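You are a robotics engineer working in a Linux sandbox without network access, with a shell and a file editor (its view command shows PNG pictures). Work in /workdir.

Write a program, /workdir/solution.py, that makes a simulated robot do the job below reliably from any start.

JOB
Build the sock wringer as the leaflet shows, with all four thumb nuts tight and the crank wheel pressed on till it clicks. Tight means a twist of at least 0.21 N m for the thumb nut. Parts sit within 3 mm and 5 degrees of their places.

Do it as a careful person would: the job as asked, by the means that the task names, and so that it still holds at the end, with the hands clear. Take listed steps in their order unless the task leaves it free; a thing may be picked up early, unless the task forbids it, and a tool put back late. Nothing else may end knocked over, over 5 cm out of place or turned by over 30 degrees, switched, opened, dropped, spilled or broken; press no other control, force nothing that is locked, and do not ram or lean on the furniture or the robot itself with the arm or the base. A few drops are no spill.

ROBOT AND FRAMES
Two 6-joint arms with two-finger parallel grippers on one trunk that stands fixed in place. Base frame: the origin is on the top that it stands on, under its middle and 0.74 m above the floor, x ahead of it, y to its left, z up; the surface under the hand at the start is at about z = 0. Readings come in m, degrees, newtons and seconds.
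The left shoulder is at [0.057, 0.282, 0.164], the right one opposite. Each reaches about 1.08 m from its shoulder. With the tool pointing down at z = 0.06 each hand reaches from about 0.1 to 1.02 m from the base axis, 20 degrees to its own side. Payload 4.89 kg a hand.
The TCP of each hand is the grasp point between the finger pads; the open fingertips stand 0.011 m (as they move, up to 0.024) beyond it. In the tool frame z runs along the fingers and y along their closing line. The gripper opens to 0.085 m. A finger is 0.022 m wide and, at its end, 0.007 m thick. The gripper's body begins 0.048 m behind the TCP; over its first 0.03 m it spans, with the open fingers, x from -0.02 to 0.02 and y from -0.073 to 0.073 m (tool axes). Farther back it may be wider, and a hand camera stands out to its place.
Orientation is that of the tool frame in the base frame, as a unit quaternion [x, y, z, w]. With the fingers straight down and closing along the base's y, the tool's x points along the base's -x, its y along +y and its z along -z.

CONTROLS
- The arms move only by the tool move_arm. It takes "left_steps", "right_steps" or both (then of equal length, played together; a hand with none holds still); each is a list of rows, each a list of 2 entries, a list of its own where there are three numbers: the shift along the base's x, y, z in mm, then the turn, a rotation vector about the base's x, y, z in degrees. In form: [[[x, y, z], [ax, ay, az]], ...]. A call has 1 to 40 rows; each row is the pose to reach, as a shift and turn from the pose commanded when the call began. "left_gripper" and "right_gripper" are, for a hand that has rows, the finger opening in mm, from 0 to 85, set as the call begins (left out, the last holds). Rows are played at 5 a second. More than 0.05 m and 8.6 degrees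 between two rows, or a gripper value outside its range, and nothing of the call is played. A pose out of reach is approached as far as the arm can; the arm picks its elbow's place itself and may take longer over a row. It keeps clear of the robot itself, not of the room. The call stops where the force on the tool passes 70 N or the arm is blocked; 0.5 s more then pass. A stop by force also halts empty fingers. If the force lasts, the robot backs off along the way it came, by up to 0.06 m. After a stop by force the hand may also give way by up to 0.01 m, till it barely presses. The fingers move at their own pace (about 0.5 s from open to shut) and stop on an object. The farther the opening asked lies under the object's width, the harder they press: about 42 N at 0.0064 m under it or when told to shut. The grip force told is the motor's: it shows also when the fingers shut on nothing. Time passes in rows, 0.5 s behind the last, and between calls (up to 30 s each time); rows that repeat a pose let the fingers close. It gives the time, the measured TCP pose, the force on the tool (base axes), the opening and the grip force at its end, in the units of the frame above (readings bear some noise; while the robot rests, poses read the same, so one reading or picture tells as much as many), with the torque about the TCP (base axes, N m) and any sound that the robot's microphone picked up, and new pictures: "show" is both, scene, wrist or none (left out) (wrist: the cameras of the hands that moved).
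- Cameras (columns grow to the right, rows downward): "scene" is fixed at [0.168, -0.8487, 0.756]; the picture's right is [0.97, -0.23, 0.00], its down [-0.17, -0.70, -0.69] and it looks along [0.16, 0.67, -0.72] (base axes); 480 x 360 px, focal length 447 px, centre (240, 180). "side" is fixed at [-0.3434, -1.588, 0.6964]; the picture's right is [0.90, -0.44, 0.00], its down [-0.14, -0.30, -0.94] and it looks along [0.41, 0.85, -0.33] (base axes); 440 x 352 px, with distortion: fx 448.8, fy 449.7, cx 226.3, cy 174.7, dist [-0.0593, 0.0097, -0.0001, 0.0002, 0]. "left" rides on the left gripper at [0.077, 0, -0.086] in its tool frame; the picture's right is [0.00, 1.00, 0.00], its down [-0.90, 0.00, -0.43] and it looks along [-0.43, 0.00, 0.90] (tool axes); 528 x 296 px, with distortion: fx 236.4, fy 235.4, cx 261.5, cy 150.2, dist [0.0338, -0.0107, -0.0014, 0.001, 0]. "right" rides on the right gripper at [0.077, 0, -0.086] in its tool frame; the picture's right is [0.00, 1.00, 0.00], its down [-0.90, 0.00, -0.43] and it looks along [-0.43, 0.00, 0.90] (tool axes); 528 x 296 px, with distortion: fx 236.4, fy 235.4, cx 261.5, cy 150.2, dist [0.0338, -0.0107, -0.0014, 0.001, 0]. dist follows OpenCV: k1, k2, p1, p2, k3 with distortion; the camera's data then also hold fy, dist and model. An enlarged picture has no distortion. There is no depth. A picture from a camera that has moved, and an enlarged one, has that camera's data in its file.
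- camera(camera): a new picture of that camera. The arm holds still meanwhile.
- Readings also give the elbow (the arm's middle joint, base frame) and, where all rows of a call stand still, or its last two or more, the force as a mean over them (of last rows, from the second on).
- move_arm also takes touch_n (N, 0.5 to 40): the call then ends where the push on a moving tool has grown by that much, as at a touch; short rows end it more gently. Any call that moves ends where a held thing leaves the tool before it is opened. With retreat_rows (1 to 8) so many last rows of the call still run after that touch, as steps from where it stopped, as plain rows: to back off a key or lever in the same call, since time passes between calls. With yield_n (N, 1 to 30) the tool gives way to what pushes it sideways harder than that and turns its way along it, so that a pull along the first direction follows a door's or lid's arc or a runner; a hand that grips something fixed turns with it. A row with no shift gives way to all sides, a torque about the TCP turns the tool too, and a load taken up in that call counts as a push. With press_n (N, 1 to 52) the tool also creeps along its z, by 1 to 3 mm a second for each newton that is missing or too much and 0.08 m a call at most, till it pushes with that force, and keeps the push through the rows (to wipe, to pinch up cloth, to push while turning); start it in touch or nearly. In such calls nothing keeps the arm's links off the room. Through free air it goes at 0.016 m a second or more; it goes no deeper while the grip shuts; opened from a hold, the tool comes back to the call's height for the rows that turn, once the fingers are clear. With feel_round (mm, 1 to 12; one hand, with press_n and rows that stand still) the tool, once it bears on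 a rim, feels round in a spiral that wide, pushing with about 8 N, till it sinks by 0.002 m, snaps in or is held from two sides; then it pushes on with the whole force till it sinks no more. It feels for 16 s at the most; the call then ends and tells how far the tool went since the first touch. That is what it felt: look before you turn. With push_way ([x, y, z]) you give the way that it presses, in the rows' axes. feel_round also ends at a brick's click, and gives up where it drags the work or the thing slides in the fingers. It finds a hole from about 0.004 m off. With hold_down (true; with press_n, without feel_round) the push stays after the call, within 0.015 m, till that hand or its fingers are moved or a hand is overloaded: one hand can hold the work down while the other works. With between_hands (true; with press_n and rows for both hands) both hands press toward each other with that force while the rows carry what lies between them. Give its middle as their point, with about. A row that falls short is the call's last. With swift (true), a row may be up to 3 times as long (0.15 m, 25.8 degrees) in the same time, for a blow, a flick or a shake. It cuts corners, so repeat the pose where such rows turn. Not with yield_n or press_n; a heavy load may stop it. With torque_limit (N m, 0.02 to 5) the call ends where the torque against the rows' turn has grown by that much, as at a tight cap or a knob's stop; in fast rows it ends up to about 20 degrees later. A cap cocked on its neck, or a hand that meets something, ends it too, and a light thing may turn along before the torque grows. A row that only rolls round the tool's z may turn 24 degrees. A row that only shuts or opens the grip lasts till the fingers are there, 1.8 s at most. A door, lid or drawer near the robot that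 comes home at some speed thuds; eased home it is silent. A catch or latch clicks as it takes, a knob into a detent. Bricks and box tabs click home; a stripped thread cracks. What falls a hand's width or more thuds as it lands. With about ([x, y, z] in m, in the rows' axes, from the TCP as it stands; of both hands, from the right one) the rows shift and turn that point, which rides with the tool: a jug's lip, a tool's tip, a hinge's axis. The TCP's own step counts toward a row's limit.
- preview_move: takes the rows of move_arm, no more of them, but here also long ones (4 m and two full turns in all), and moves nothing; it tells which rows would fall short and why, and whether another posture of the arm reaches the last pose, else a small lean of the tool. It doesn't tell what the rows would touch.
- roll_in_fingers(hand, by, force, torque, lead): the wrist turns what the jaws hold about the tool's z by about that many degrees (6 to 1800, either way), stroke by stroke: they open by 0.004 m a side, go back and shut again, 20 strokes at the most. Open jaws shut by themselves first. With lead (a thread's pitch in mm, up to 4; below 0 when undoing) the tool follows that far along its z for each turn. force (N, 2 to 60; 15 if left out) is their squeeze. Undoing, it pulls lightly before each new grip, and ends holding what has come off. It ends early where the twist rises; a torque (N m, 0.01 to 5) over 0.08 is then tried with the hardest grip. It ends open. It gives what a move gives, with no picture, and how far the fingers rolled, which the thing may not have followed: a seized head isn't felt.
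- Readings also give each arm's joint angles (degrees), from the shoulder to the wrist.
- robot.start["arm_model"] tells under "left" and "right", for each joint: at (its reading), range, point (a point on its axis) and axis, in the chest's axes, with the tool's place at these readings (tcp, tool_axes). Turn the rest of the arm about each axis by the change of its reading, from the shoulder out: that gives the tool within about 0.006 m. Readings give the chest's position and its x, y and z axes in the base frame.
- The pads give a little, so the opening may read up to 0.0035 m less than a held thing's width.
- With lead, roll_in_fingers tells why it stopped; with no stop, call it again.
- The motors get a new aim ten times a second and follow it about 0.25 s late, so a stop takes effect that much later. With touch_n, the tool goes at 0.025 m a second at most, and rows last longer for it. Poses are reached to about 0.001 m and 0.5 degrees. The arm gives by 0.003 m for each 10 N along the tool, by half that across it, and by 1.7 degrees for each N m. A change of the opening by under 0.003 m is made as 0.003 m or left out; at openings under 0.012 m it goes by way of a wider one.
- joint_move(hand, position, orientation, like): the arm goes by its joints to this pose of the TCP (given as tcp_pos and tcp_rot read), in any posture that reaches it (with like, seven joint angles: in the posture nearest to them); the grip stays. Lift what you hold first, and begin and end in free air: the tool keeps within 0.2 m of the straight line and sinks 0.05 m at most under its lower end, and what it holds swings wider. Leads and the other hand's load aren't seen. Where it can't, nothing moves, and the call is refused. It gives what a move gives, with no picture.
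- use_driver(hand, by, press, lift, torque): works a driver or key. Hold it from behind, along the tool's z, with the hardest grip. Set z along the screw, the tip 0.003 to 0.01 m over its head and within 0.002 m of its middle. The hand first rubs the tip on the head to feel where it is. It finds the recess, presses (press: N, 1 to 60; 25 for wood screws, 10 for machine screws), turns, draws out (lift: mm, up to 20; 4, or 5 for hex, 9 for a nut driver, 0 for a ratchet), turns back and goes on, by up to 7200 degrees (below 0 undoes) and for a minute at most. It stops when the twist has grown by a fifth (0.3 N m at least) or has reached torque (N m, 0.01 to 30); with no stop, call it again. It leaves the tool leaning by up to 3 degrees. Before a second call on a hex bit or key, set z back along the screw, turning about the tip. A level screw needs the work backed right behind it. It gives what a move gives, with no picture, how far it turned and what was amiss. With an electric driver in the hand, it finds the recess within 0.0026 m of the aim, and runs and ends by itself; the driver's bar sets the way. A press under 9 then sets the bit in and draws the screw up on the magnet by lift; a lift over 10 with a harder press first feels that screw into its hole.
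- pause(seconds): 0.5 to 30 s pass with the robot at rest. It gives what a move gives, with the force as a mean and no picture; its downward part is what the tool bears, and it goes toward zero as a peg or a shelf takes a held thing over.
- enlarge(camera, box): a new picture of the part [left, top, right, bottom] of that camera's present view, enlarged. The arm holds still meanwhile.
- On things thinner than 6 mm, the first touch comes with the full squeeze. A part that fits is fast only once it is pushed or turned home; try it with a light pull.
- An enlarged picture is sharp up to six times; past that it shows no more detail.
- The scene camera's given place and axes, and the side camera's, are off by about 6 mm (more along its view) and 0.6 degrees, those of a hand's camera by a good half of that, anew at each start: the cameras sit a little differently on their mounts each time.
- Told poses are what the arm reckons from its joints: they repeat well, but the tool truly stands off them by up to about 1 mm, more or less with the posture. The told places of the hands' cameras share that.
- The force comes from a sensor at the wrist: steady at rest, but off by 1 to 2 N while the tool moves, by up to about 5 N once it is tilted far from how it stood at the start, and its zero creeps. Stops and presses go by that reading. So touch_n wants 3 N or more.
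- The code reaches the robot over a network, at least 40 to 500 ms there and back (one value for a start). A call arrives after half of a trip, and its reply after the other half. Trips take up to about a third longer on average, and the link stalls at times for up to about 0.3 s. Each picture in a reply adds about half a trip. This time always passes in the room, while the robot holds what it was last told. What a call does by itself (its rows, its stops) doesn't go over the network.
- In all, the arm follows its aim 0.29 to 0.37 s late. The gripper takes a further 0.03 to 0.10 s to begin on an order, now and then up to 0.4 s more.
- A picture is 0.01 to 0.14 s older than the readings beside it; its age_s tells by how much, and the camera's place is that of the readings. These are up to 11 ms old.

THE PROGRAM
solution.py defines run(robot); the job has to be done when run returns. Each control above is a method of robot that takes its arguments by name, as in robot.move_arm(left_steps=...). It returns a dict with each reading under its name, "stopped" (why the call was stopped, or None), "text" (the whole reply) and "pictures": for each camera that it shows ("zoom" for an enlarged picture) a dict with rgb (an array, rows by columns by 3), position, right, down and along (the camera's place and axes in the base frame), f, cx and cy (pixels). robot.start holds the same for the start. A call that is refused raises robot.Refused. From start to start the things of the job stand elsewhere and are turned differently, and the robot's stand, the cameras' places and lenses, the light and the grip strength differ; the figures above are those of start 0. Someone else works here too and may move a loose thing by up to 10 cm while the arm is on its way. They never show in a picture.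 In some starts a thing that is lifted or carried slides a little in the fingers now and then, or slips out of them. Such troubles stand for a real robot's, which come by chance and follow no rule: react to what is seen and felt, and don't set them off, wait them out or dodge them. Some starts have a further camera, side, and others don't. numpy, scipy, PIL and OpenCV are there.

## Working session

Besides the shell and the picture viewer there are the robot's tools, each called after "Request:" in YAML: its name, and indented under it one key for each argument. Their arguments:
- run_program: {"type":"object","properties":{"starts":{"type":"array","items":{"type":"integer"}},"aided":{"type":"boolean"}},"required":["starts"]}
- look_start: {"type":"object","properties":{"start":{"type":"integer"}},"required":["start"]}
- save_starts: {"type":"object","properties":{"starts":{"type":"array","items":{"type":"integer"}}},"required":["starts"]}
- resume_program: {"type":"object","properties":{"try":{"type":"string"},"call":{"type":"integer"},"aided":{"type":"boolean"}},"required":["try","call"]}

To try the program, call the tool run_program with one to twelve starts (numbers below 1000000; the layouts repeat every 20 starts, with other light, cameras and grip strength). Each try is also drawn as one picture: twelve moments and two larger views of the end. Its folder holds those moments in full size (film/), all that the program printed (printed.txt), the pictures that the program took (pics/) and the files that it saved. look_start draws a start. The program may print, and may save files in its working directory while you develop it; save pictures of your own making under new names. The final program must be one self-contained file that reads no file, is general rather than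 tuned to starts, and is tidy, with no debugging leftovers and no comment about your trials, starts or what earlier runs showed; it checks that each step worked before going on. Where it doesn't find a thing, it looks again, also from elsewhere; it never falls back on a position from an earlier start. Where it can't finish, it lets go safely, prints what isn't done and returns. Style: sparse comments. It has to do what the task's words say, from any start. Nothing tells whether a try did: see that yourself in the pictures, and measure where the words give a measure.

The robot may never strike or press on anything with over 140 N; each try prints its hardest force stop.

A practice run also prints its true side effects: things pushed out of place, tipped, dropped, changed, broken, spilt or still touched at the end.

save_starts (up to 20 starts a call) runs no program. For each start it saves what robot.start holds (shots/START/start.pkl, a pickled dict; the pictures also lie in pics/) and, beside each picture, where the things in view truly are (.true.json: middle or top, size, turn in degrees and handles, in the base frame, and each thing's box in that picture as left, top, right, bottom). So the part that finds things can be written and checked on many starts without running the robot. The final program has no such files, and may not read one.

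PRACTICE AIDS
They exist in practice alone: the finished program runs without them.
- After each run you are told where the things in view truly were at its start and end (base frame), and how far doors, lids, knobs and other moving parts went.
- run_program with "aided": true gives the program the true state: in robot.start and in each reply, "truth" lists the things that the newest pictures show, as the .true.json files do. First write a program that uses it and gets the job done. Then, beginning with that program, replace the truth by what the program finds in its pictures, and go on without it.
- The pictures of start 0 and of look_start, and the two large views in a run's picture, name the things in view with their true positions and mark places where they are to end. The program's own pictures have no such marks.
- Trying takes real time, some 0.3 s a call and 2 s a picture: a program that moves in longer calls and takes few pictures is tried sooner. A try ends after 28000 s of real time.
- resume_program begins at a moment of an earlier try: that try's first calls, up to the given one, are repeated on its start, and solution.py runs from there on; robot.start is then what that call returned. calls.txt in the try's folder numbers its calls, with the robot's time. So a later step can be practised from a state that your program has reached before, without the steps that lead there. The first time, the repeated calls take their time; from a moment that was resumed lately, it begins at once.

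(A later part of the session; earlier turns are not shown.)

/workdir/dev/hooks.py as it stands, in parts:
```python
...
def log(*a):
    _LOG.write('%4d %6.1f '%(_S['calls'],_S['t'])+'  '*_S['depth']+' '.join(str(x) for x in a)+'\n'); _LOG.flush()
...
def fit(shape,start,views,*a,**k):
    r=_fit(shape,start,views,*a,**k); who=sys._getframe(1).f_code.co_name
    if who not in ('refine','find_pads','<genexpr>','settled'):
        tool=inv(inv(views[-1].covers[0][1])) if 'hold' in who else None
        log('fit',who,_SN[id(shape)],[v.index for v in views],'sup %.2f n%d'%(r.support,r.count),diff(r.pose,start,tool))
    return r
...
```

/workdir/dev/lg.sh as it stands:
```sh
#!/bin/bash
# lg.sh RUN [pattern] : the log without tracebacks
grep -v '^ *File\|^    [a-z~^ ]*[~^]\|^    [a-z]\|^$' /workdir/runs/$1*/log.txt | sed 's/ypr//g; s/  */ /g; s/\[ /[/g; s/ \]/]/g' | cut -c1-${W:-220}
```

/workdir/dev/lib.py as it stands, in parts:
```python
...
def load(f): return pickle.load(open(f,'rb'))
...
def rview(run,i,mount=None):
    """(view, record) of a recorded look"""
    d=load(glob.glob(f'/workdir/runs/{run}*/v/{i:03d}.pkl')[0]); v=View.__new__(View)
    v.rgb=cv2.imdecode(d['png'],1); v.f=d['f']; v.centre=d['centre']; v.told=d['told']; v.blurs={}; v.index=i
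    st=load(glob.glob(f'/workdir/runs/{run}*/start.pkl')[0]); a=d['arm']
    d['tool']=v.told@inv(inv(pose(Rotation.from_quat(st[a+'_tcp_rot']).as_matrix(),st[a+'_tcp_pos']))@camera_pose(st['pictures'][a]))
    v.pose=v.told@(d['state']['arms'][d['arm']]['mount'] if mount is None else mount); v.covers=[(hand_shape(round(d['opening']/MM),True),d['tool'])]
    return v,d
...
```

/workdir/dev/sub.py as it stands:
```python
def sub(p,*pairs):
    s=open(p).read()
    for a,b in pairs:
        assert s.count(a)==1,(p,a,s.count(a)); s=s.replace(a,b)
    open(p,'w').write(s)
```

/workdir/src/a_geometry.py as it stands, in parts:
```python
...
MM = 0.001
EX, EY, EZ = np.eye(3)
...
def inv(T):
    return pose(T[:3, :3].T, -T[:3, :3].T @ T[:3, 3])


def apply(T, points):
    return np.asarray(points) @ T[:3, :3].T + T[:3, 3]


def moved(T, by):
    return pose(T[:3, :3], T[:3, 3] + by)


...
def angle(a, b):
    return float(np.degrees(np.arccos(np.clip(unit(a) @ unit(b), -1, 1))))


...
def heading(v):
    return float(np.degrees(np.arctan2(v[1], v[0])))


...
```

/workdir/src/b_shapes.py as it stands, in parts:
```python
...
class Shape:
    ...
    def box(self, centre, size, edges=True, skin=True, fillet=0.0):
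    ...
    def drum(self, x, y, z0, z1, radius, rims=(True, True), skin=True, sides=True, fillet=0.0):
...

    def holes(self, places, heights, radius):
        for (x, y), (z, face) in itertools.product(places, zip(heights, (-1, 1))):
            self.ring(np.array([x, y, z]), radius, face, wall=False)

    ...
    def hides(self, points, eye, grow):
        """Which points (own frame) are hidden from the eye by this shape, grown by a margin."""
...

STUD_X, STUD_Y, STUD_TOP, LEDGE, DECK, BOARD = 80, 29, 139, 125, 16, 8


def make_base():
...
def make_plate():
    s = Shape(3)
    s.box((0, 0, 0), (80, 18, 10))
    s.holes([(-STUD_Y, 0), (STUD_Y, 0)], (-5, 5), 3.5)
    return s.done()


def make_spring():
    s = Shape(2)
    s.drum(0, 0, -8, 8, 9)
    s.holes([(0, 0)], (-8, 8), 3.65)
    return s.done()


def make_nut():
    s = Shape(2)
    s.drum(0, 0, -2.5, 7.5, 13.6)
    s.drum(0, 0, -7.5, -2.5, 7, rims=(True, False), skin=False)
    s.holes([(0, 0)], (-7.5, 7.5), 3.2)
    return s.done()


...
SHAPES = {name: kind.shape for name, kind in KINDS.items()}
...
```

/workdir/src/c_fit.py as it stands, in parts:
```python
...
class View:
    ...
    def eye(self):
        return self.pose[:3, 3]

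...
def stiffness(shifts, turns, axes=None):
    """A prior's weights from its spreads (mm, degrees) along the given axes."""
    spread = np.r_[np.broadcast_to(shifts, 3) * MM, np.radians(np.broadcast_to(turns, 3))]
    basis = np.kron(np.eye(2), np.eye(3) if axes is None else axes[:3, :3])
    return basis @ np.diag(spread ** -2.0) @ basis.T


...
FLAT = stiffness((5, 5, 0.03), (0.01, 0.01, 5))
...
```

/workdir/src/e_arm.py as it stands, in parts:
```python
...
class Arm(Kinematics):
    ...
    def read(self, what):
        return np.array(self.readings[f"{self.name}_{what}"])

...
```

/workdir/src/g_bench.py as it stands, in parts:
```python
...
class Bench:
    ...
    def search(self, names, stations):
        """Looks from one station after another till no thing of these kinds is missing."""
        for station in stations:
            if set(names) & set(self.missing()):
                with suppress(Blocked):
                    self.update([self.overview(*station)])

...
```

```bash
cd /workdir; cat > dev/t36.py <<'E'
exec(open('/workdir/dev/lib.py').read())
for s in range(20):
    S=dict((n,T) for n,T in load(f'/workdir/data/scene{s}.pkl'))
    print(s,*[(n,(S[n][:3,3]*1000).round().astype(int).tolist(),round(heading(S[n][:3,0])),round(angle(S[n][:3,2],EZ))) for n in ('base','leaflet','crank') if n in S])
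E
python3 dev/t36.py; python3 -c "
from PIL import Image
for n in 'leaf leafa leafb'.split(): print(Image.open(f'pics/{n}.png').size)"
```

```text
0 ('base', [340, -142, 0], -83, 0) ('leaflet', [596, -139, 129], 0, 30) ('crank', [486, -515, 26], -173, 0)
1 ('base', [391, -143, -2], 87, 0) ('crank', [484, -531, 24], -166, 1)
2 ('base', [398, -69, -11], 90, 0) ('leaflet', [593, -34, 151], 1, 29) ('crank', [474, -418, 26], -91, 0)
3 ('base', [377, -151, -3], 118, 0) ('crank', [470, -540, 24], 140, 1)
4 ('base', [350, -36, 6], 99, 0)
5 ('base', [343, -129, 4], 90, 0)
6 ('base', [342, -107, 1], 92, 0) ('crank', [508, -499, 24], 19, 1)
7 ('base', [390, -118, -8], 65, 0) ('crank', [490, -555, 29], 132, 1)
8 ('base', [359, -96, -13], 70, 0) ('crank', [471, -470, 29], -93, 1)
9 ('base', [348, -29, -2], 90, 0) ('leaflet', [603, -33, 150], 0, 33) ('crank', [479, -420, 28], -91, 0)
10 ('base', [404, -148, 2], 81, 0) ('crank', [497, -589, 17], -67, 6)
11 ('base', [392, -142, 4], 55, 0) ('crank', [462, -515, 27], -87, 1)
12 ('base', [340, 15, 7], 89, 0) ('leaflet', [596, 18, 146], 1, 30) ('crank', [479, -369, 23], -90, 0)
13 ('base', [381, -134, 3], 84, 0) ('crank', [442, -580, 19], 125, 1)
14 ('base', [351, -28, 6], 90, 0) ('crank', [505, -399, 31], 18, 4)
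15 ('base', [365, -110, -8], -2, 0) ('leaflet', [553, -67, 138], -178, 36) ('crank', [484, -495, 25], -171, 1)
16 ('base', [344, -120, -4], 90, 0) ('crank', [474, -570, 21], 56, 1)
17 ('base', [344, -128, -1], 90, 0) ('crank', [475, -520, 28], -91, 1)
18 ('base', [341, -132, 10], 94, 0)
19 ('base', [346, -42, 1], 88, 0) ('leaflet', [601, -28, 144], 0, 32)
(1500, 850)
(2200, 1300)
(2200, 700)
```

View /workdir/pics/leafb.png

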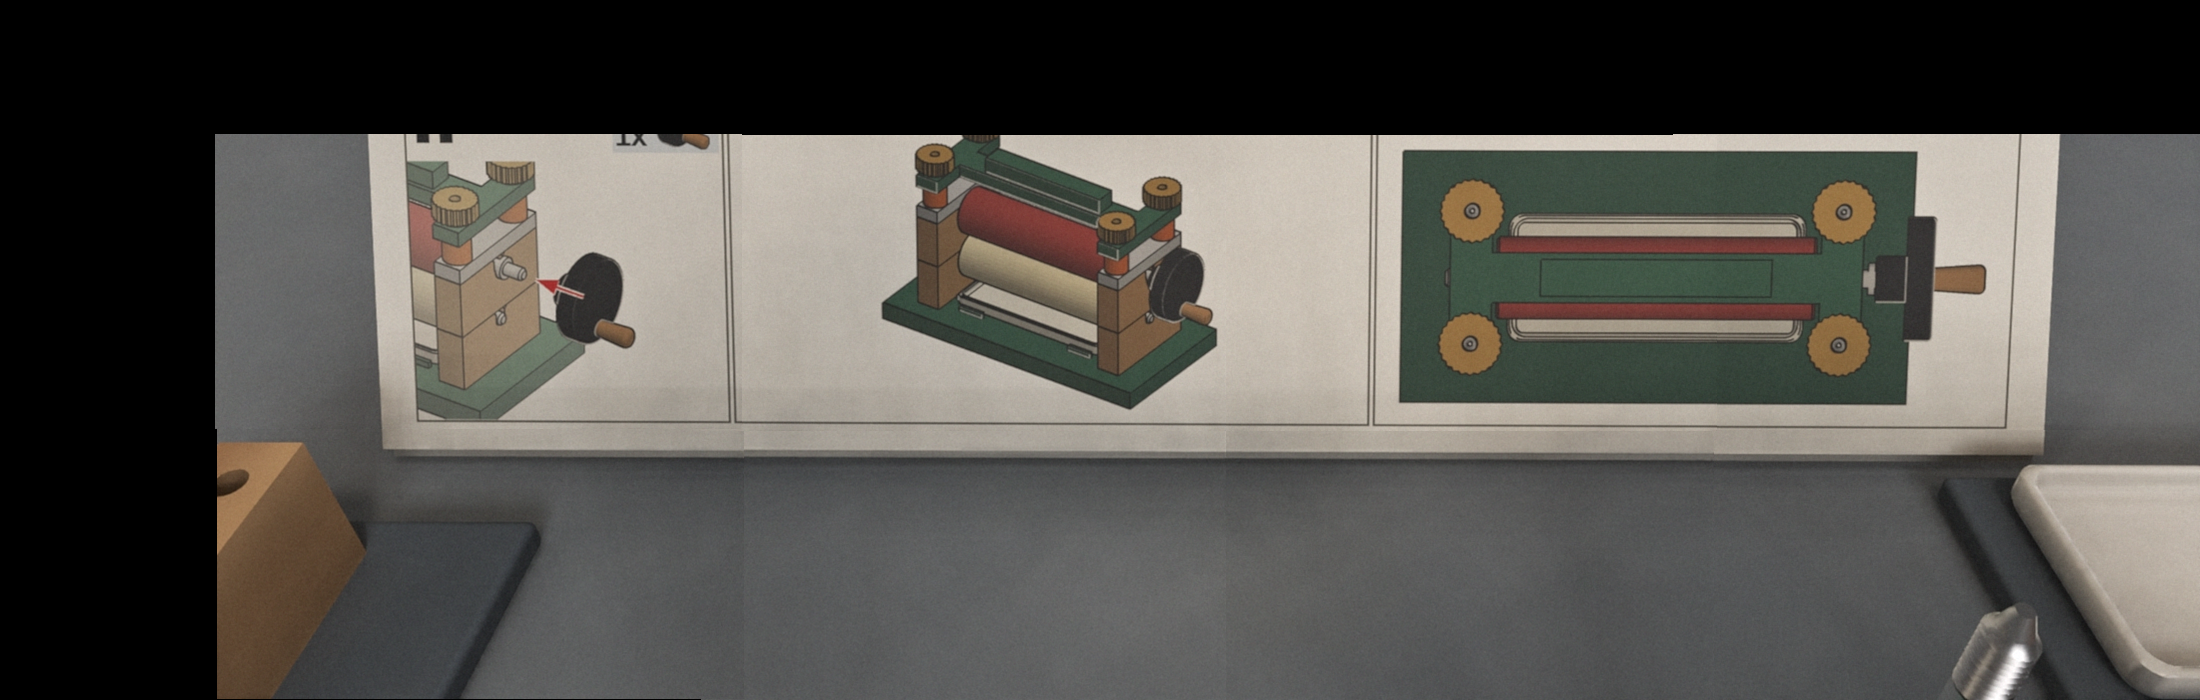

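```bash
cd /workdir; python3 - <<'E'
exec(open('dev/sub.py').read())
sub('src/b_shapes.py',
('''    s.box((0, 0, 0), (80, 18, 10))
    s.holes([(-STUD_Y, 0), (STUD_Y, 0)], (-5, 5), 3.5)''','''    s.box((0, 0, 0), (80, 18, 10), fillet=0.58)
    s.holes([(-STUD_Y, 0), (STUD_Y, 0)], (-5, 5), 3.8)'''),
('''    s.drum(0, 0, -8, 8, 9)
    s.holes([(0, 0)], (-8, 8), 3.65)''','''    s.drum(0, 0, -8, 8, 8.9)
    s.holes([(0, 0)], (-8, 8), 3.55)'''),
('s.holes([(0, 0)], (-7.5, 7.5), 3.2)','s.holes([(0, 0)], (-7.5, 7.5), 3.25, weight=3)'),
('''    def holes(self, places, heights, radius):''','''    def holes(self, places, heights, radius, weight=1.0):'''),
('radius, face, wall=False)','radius, face, wall=False, weight=weight)'),
('''

STUD_X, STUD_Y''','''

class Group:
    """Several shapes, each with its pose, that are fitted as one."""

    def __init__(self, members):
        self.members = members

    def edges(self, eye):
        found = []
        for shape, T in self.members:
            points, tangents, weights = shape.edges(apply(inv(T), eye))
            rows = np.column_stack([apply(T, points), tangents @ T[:3, :3].T, weights])
            for other, U in self.members:
                if U is not T:
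                    rows = rows[~other.hides(apply(inv(U), rows[:, :3]), apply(inv(U), eye), 0.4 * MM)]
            found.append(rows)
        found = np.vstack(found)
        return found[:, :3], found[:, 3:6], found[:, 6]


STUD_X, STUD_Y'''))
E
ls -d runs/02[01]*; cat > dev/t37.py <<'E'
exec(open('/workdir/dev/lib.py').read())
import re
res={}
for run in sorted(glob.glob('/workdir/runs/02[01]_*')):
    L=open(run+'/log.txt').read().split('\n'); p=None; name=os.path.basename(run)+'/'
    for l in L:
        m=re.search(r'fit check_hold (.*) \[(\d+)\]',l)
        if m: hid=int(m[2])
        m=re.search(r'fit sight_base base \[(\d+)\]',l)
        if m: sid=int(m[1])
        m=re.search(r"touch_n': 4\} p \[([^\]]*)\]",l)
        if m: p=np.array(m[1].split(),float)/1000
        m=re.search(r'fit verify (block|plate|spring|bridge) \[(\d+)\]',l)
        if not m: continue
        name=os.path.basename(run)
        def rv(i):
            d=load(f'{run}/v/{i:03d}.pkl'); g=glob.glob; 
            return rview(name+'/../'+name[:-0 or None]+'/../'+name,i) if 0 else rview2(i)
        def rview2(i):
            og=glob.glob; glob.glob=lambda s:og(s.replace('*/','/'))
            try: return rview(name,i)
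            finally: glob.glob=og
        hv,hd=rview2(hid); v,d=rview2(sid); vv,vd=rview2(int(m[2]))
        a=hd['state']['arms'][hd['arm']]; k=a['held']; hold=a['hold']; seat=vd['state']['things'][k][2]
        th=d['state']['things']; B=[t[1] for t in th if t[0]=='base'][0]
        S=SHAPES[m[1]]; hold=inv(hd['tool'])@fit(S,hd['tool']@hold,[hv],(),(1.2,.7,.5),stiffness((.5,.3,.5),(.2,.5,.2),hd['tool'])).pose if m[1]!='spring' else hold
        true=p+(d['tool'][:3,:3]@hold[:3,3]); B=moved(B,-B[2,3]*EZ)
        out=[]
        for meth in ('flat','6dof','gflat','g6','g6loose'):
            mem=[i for i,t in enumerate(th) if t[0]=='base' or meth[0]=='g' and t[2] is not None and t[0] in('block','plate','bridge')]
            G=Group([(SHAPES[th[i][0]],np.eye(4) if th[i][2] is None else th[i][2]) for i in mem]); O=[(SHAPES[t[0]],t[1]) for i,t in enumerate(th) if i not in mem]
            f=fit(G,B,[v],O,prior=FLAT); T=f.pose
            if '6' in meth: T=fit(G,T,[v],O,(1,.7,.5),stiffness((3,3,.5),(.15,.15,1)) if 'loose' not in meth else stiffness((3,3,1),(.5,.5,1))).pose
            e=(apply(T,(*seat[:2,3],.125))-true)@d['tool'][:3,:3]*1000; out.append(e[:2]); res.setdefault(meth,[]).append(e[:2])
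        print(name,m[1],d['arm'],'%.2f'%f.support,*[np.round(e,1) for e in out])
for k,e in res.items(): print(k,np.mean(e,0).round(2),np.sqrt(np.mean(np.square(e),0)).round(2))
E
python3 dev/t37.py
```

```text
runs/020_start3
runs/021_start1
runs/021_start13
runs/021_start3
runs/021_start8
021_start1 block left 0.83 [0.2 0.6] [0.1 0.6] [0.2 0.6] [0.1 0.6] [0.  0.6]
021_start1 block left 0.77 [-0.6  0.4] [-0.7  0.4] [-0.6  0.4] [-0.6  0.4] [-0.5  0.4]
021_start1 block left 0.64 [0.7 0.3] [0.6 0.3] [ 0.7 -0.4] [ 0.7 -0.5] [ 1.  -0.6]
021_start1 block left 0.67 [0.4 1.1] [0.2 1.1] [0.6 0.9] [0.6 0.9] [0.3 0.9]
021_start13 block left 0.74 [0.2 0.5] [0.4 0.7] [0.2 0.5] [0.4 0.7] [0.5 0.7]
021_start13 block left 0.67 [-1.1  0.3] [-1.   0.4] [-1.   0.3] [-1.   0.3] [-0.7  0.3]
021_start13 block left 0.68 [-1.3  0.7] [-1.3  0.7] [-1.3  0.3] [-1.3  0.4] [-1.3  0.4]
021_start3 block left 0.70 [-0.3 -0.5] [-0.4 -0.5] [-0.3 -0.5] [-0.4 -0.5] [-0.5 -0.5]
021_start3 block left 0.72 [ 1.2 -0.1] [ 1.  -0.1] [ 1.1 -0.2] [ 1.  -0.1] [0.8 0. ]
021_start3 block left 0.69 [0.6 0.3] [0.4 0.3] [0.7 0.3] [0.6 0.3] [0.4 0.3]
021_start3 block left 0.68 [0.6 0.3] [0.4 0.3] [ 0.6 -0.4] [ 0.5 -0.3] [ 0.4 -0.3]
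021_start8 block left 0.68 [-2.1  1.2] [-2.   1.2] [-2.1  1.2] [-2.   1.2] [-1.8  1.2]
021_start8 block left 0.76 [-0.8  0.3] [-0.6  0.3] [-0.7  0.3] [-0.6  0.3] [-0.4  0.2]
021_start8 block left 0.70 [-1.   0.5] [-0.9  0.4] [-1.   0.3] [-0.9  0.3] [-0.6  0.3]
021_start8 block left 0.77 [-2.  -0.9] [-1.8 -0.9] [-1.9 -0.7] [-1.8 -0.8] [-1.6 -0.9]
021_start8 plate left 0.75 [-0.2  0.6] [-1.   0.2] [-0.9  0.5] [-0.9  0.4] [-1.1  0.2]
021_start8 plate right 0.75 [-0.  -0.4] [-0.1 -0.3] [-0.6 -1. ] [-0.6 -1. ] [-0.6 -1.2]
021_start8 spring left 0.65 [-0.1  2.1] [-0.1  2.2] [-0.7  0.5] [-0.6  0.5] [-0.8  0.6]
021_start8 spring left 0.62 [-0.7 -0.5] [-0.8 -0.5] [-0.1 -0.7] [-0.1 -0.7] [-0.1 -0.8]
021_start8 spring left 0.69 [-0.  -0.4] [-0.2 -0.4] [ 0.2 -0.8] [ 0.2 -0.7] [ 0.3 -0.6]
021_start8 spring left 0.74 [4.2 0.8] [4.3 0.6] [4.3 0.4] [4.4 0.5] [4.2 0.5]
021_start8 bridge right 0.84 [ 0.4 -0.7] [ 0.4 -0.7] [ 3.2 -0.7] [ 3.3 -0.7] [ 3.2 -0.7]
flat [-0.08  0.3 ] [1.25 0.76]
6dof [-0.13  0.29] [1.23 0.74]
gflat [0.03 0.06] [1.45 0.6 ]
g6 [0.05 0.07] [1.45 0.61]
g6loose [0.05 0.04] [1.37 0.63]
```

```bash
cd /workdir; W=200 dev/lg.sh 021_start8 | grep -v 'checkpoint\|inspect\|choose\|detect\|gripper\|take\|approach' | sed -n '/^ 5[1-9][0-9] /p' | cut -c1-230
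```

```text
 521 754.0 > move_arm left 13 {'touch_n': 7} p [482.4 64.1 31.1] F [0.0, 0.2, 0.8] M [-0.05, 0.02, -0.01] o 0.0296 0.1 | 
 523 757.5 put Move(left w18 o30 rel30 drop0 cost1.35 final lean15 at [313. -161.2 108.] [39.2 0. 0.]) ..
 527 762.2 fit check_hold spring [73] sup 0.32 n39 d[-0.36 -0.1 0.41] r[-0.01 -0.09 -0.]
 534 763.4 fit sight_base base [74] sup 0.74 n66 d[-0.03 0.13 0.] r[-0. -0. -0.18]
 534 763.4 fit sight_base base [74] sup 0.77 n67 d[-0.03 -0.05 -0.01] r[0.02 -0.1 -0.06]
 536 767.1 > move_arm left 5 {'touch_n': 5} p [316.1 -166.5 171.6] F [0.4, -0.2, 0.4] M [0.04, 0.05, 0.01] o 0.015 18.8 | 
 536 767.1 at 140 d[10.37 -0.43 -38.65] r[0.05 -0.14 -0.02]
 537 768.8 > move_arm left 5 {'touch_n': 5} p [316. -166.3 160.4] F [0.0, 0.1, 0.6] M [-0.02, -0.02, 0.0] o 0.0167 25.3 | 
 537 768.8 at 128 d[7.59 -0.36 -27.8] r[0.05 -0.14 -0.02]
 538 770.2 > move_arm left 4 {'touch_n': 5} p [316.2 -165.3 155.4] F [-0.3, -0.3, 1.5] M [-0.02, -0.07, -0.01] o 0.0173 25.8 | stopped in row 4 (left hand): the force on the tool changed by as much as
 538 770.2 text: left joints allow a turn about the tool's z of: [170.0, -170.0] / stopped in row 4 (left hand): the force on the tool changed by as much as was asked; the commanded pose now lies on t
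 538 770.2 bottom 0.12378644065882925 d[7.17 0.39 -22.72] r[0.13 0.59 0.04]
 539 775.4 > move_arm left 3 {'press_n': 7, 'feel_round': 2, 'push_way': [0, 0, -1]} p [315.7 -166.2 130.6] F [-0.2, 0.3, 1.4] M [-0.07, -0.07, 0.01] o 0.0173 24.8 | stopped in row 3 (left hand): it s
 539 775.4 text: left joints allow a turn about the tool's z of: [170.0, -170.0] / the left tool went since the first touch: [-0.0003, -0.0008, -0.0247] / stopped in row 3 (left hand): it sank and bea
 540 776.7 > move_arm left 2 {'touch_n': 4} p [315.6 -166.2 130.6] F [0.1, 0.6, 1.1] M [-0.06, -0.01, 0.02] o 0.0173 25.1 | stopped in row 2 (left hand): the force on the tool changed by as much as wa
 540 776.7 text: left joints allow a turn about the tool's z of: [170.0, -170.0] / stopped in row 2 (left hand): the force on the tool changed by as much as was asked; the commanded pose now lies on t
 545 781.4 fit verify spring [75] sup 0.85 n32 d[-0.73 -0.27 -1.] r[-1.84 2.24 4.4]
 545 781.4 fit_parts bridge ..
 560 805.4 > move_arm right 13 {'touch_n': 7} p [380.9 -374.4 44.4] F [-0.6, 0.5, 0.0] M [-0.06, -0.08, 0.03] o 0.0286 0.0 | 
 562 808.9 put Move(right w16 o28 rel28 drop0 cost0.59 final lean0 at [368.3 -96.7 121.] [-111.1 0. 0.]) ..
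 566 813.6 fit check_hold bridge [78] sup 0.66 n139 d[-0.18 -0.43 -0.18] r[-0.02 0.12 -0.06]
 573 814.9 fit sight_base base [79] sup 0.90 n78 d[0.48 -0.19 0.] r[-0. 0. 0.11]
 573 814.9 fit sight_base base [79] sup 0.91 n78 d[-0.01 0.01 0.26] r[-0.01 0. -0.01]
 577 821.4 > move_arm right 5 {'touch_n': 5} p [369.4 -97.4 177.] F [-0.3, 0.8, -1.8] M [-0.11, -0.03, 0.03] o 0.016 34.4 | 
 577 821.4 at 140 d[-0.21 -0.83 -24.12] r[-0.1 0.42 -0.27]
 578 823.0 > move_arm right 5 {'touch_n': 5} p [368.2 -97.3 171.8] F [-0.4, 0.8, -2.8] M [-0.11, -0.03, 0.01] o 0.016 34.1 | stopped in row 5 (right hand): the force on the tool changed by as much as 
 578 823.0 text: right joints allow a turn about the tool's z of: [210.0, -130.0] / stopped in row 5 (right hand): the force on the tool changed by as much as was asked; the commanded pose now lies on
 578 823.0 bottom 0.13468078658023339 d[-0.01 0.36 -18.92] r[-0.25 0.04 0.05]
 579 828.0 > move_arm right 3 {'press_n': 7, 'feel_round': 4, 'push_way': [0, 0, -1]} p [368.3 -96.2 152.3] F [-0.4, 0.4, -2.1] M [-0.05, -0.05, 0.02] o 0.016 34.2 | stopped in row 3 (right hand): it 
 579 828.0 text: right joints allow a turn about the tool's z of: [210.0, -130.0] / the right tool went since the first touch: [-0.0002, 0.0009, -0.0087] / stopped in row 3 (right hand): it sank and b
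 580 829.1 > move_arm right 2 {'touch_n': 4} p [368.3 -96.1 152.3] F [-0.2, 0.9, -2.2] M [-0.12, -0.03, 0.03] o 0.016 35.1 | stopped in row 2 (right hand): the force on the tool changed by as much as 
 580 829.1 text: right joints allow a turn about the tool's z of: [210.0, -130.0] / stopped in row 2 (right hand): the force on the tool changed by as much as was asked; the commanded pose now lies on
 585 833.9 fit verify bridge [80] sup 0.81 n226 d[0.27 1.26 -1.42] r[0.22 -0.15 0.21]
 585 833.9 fit_parts nut ..
```

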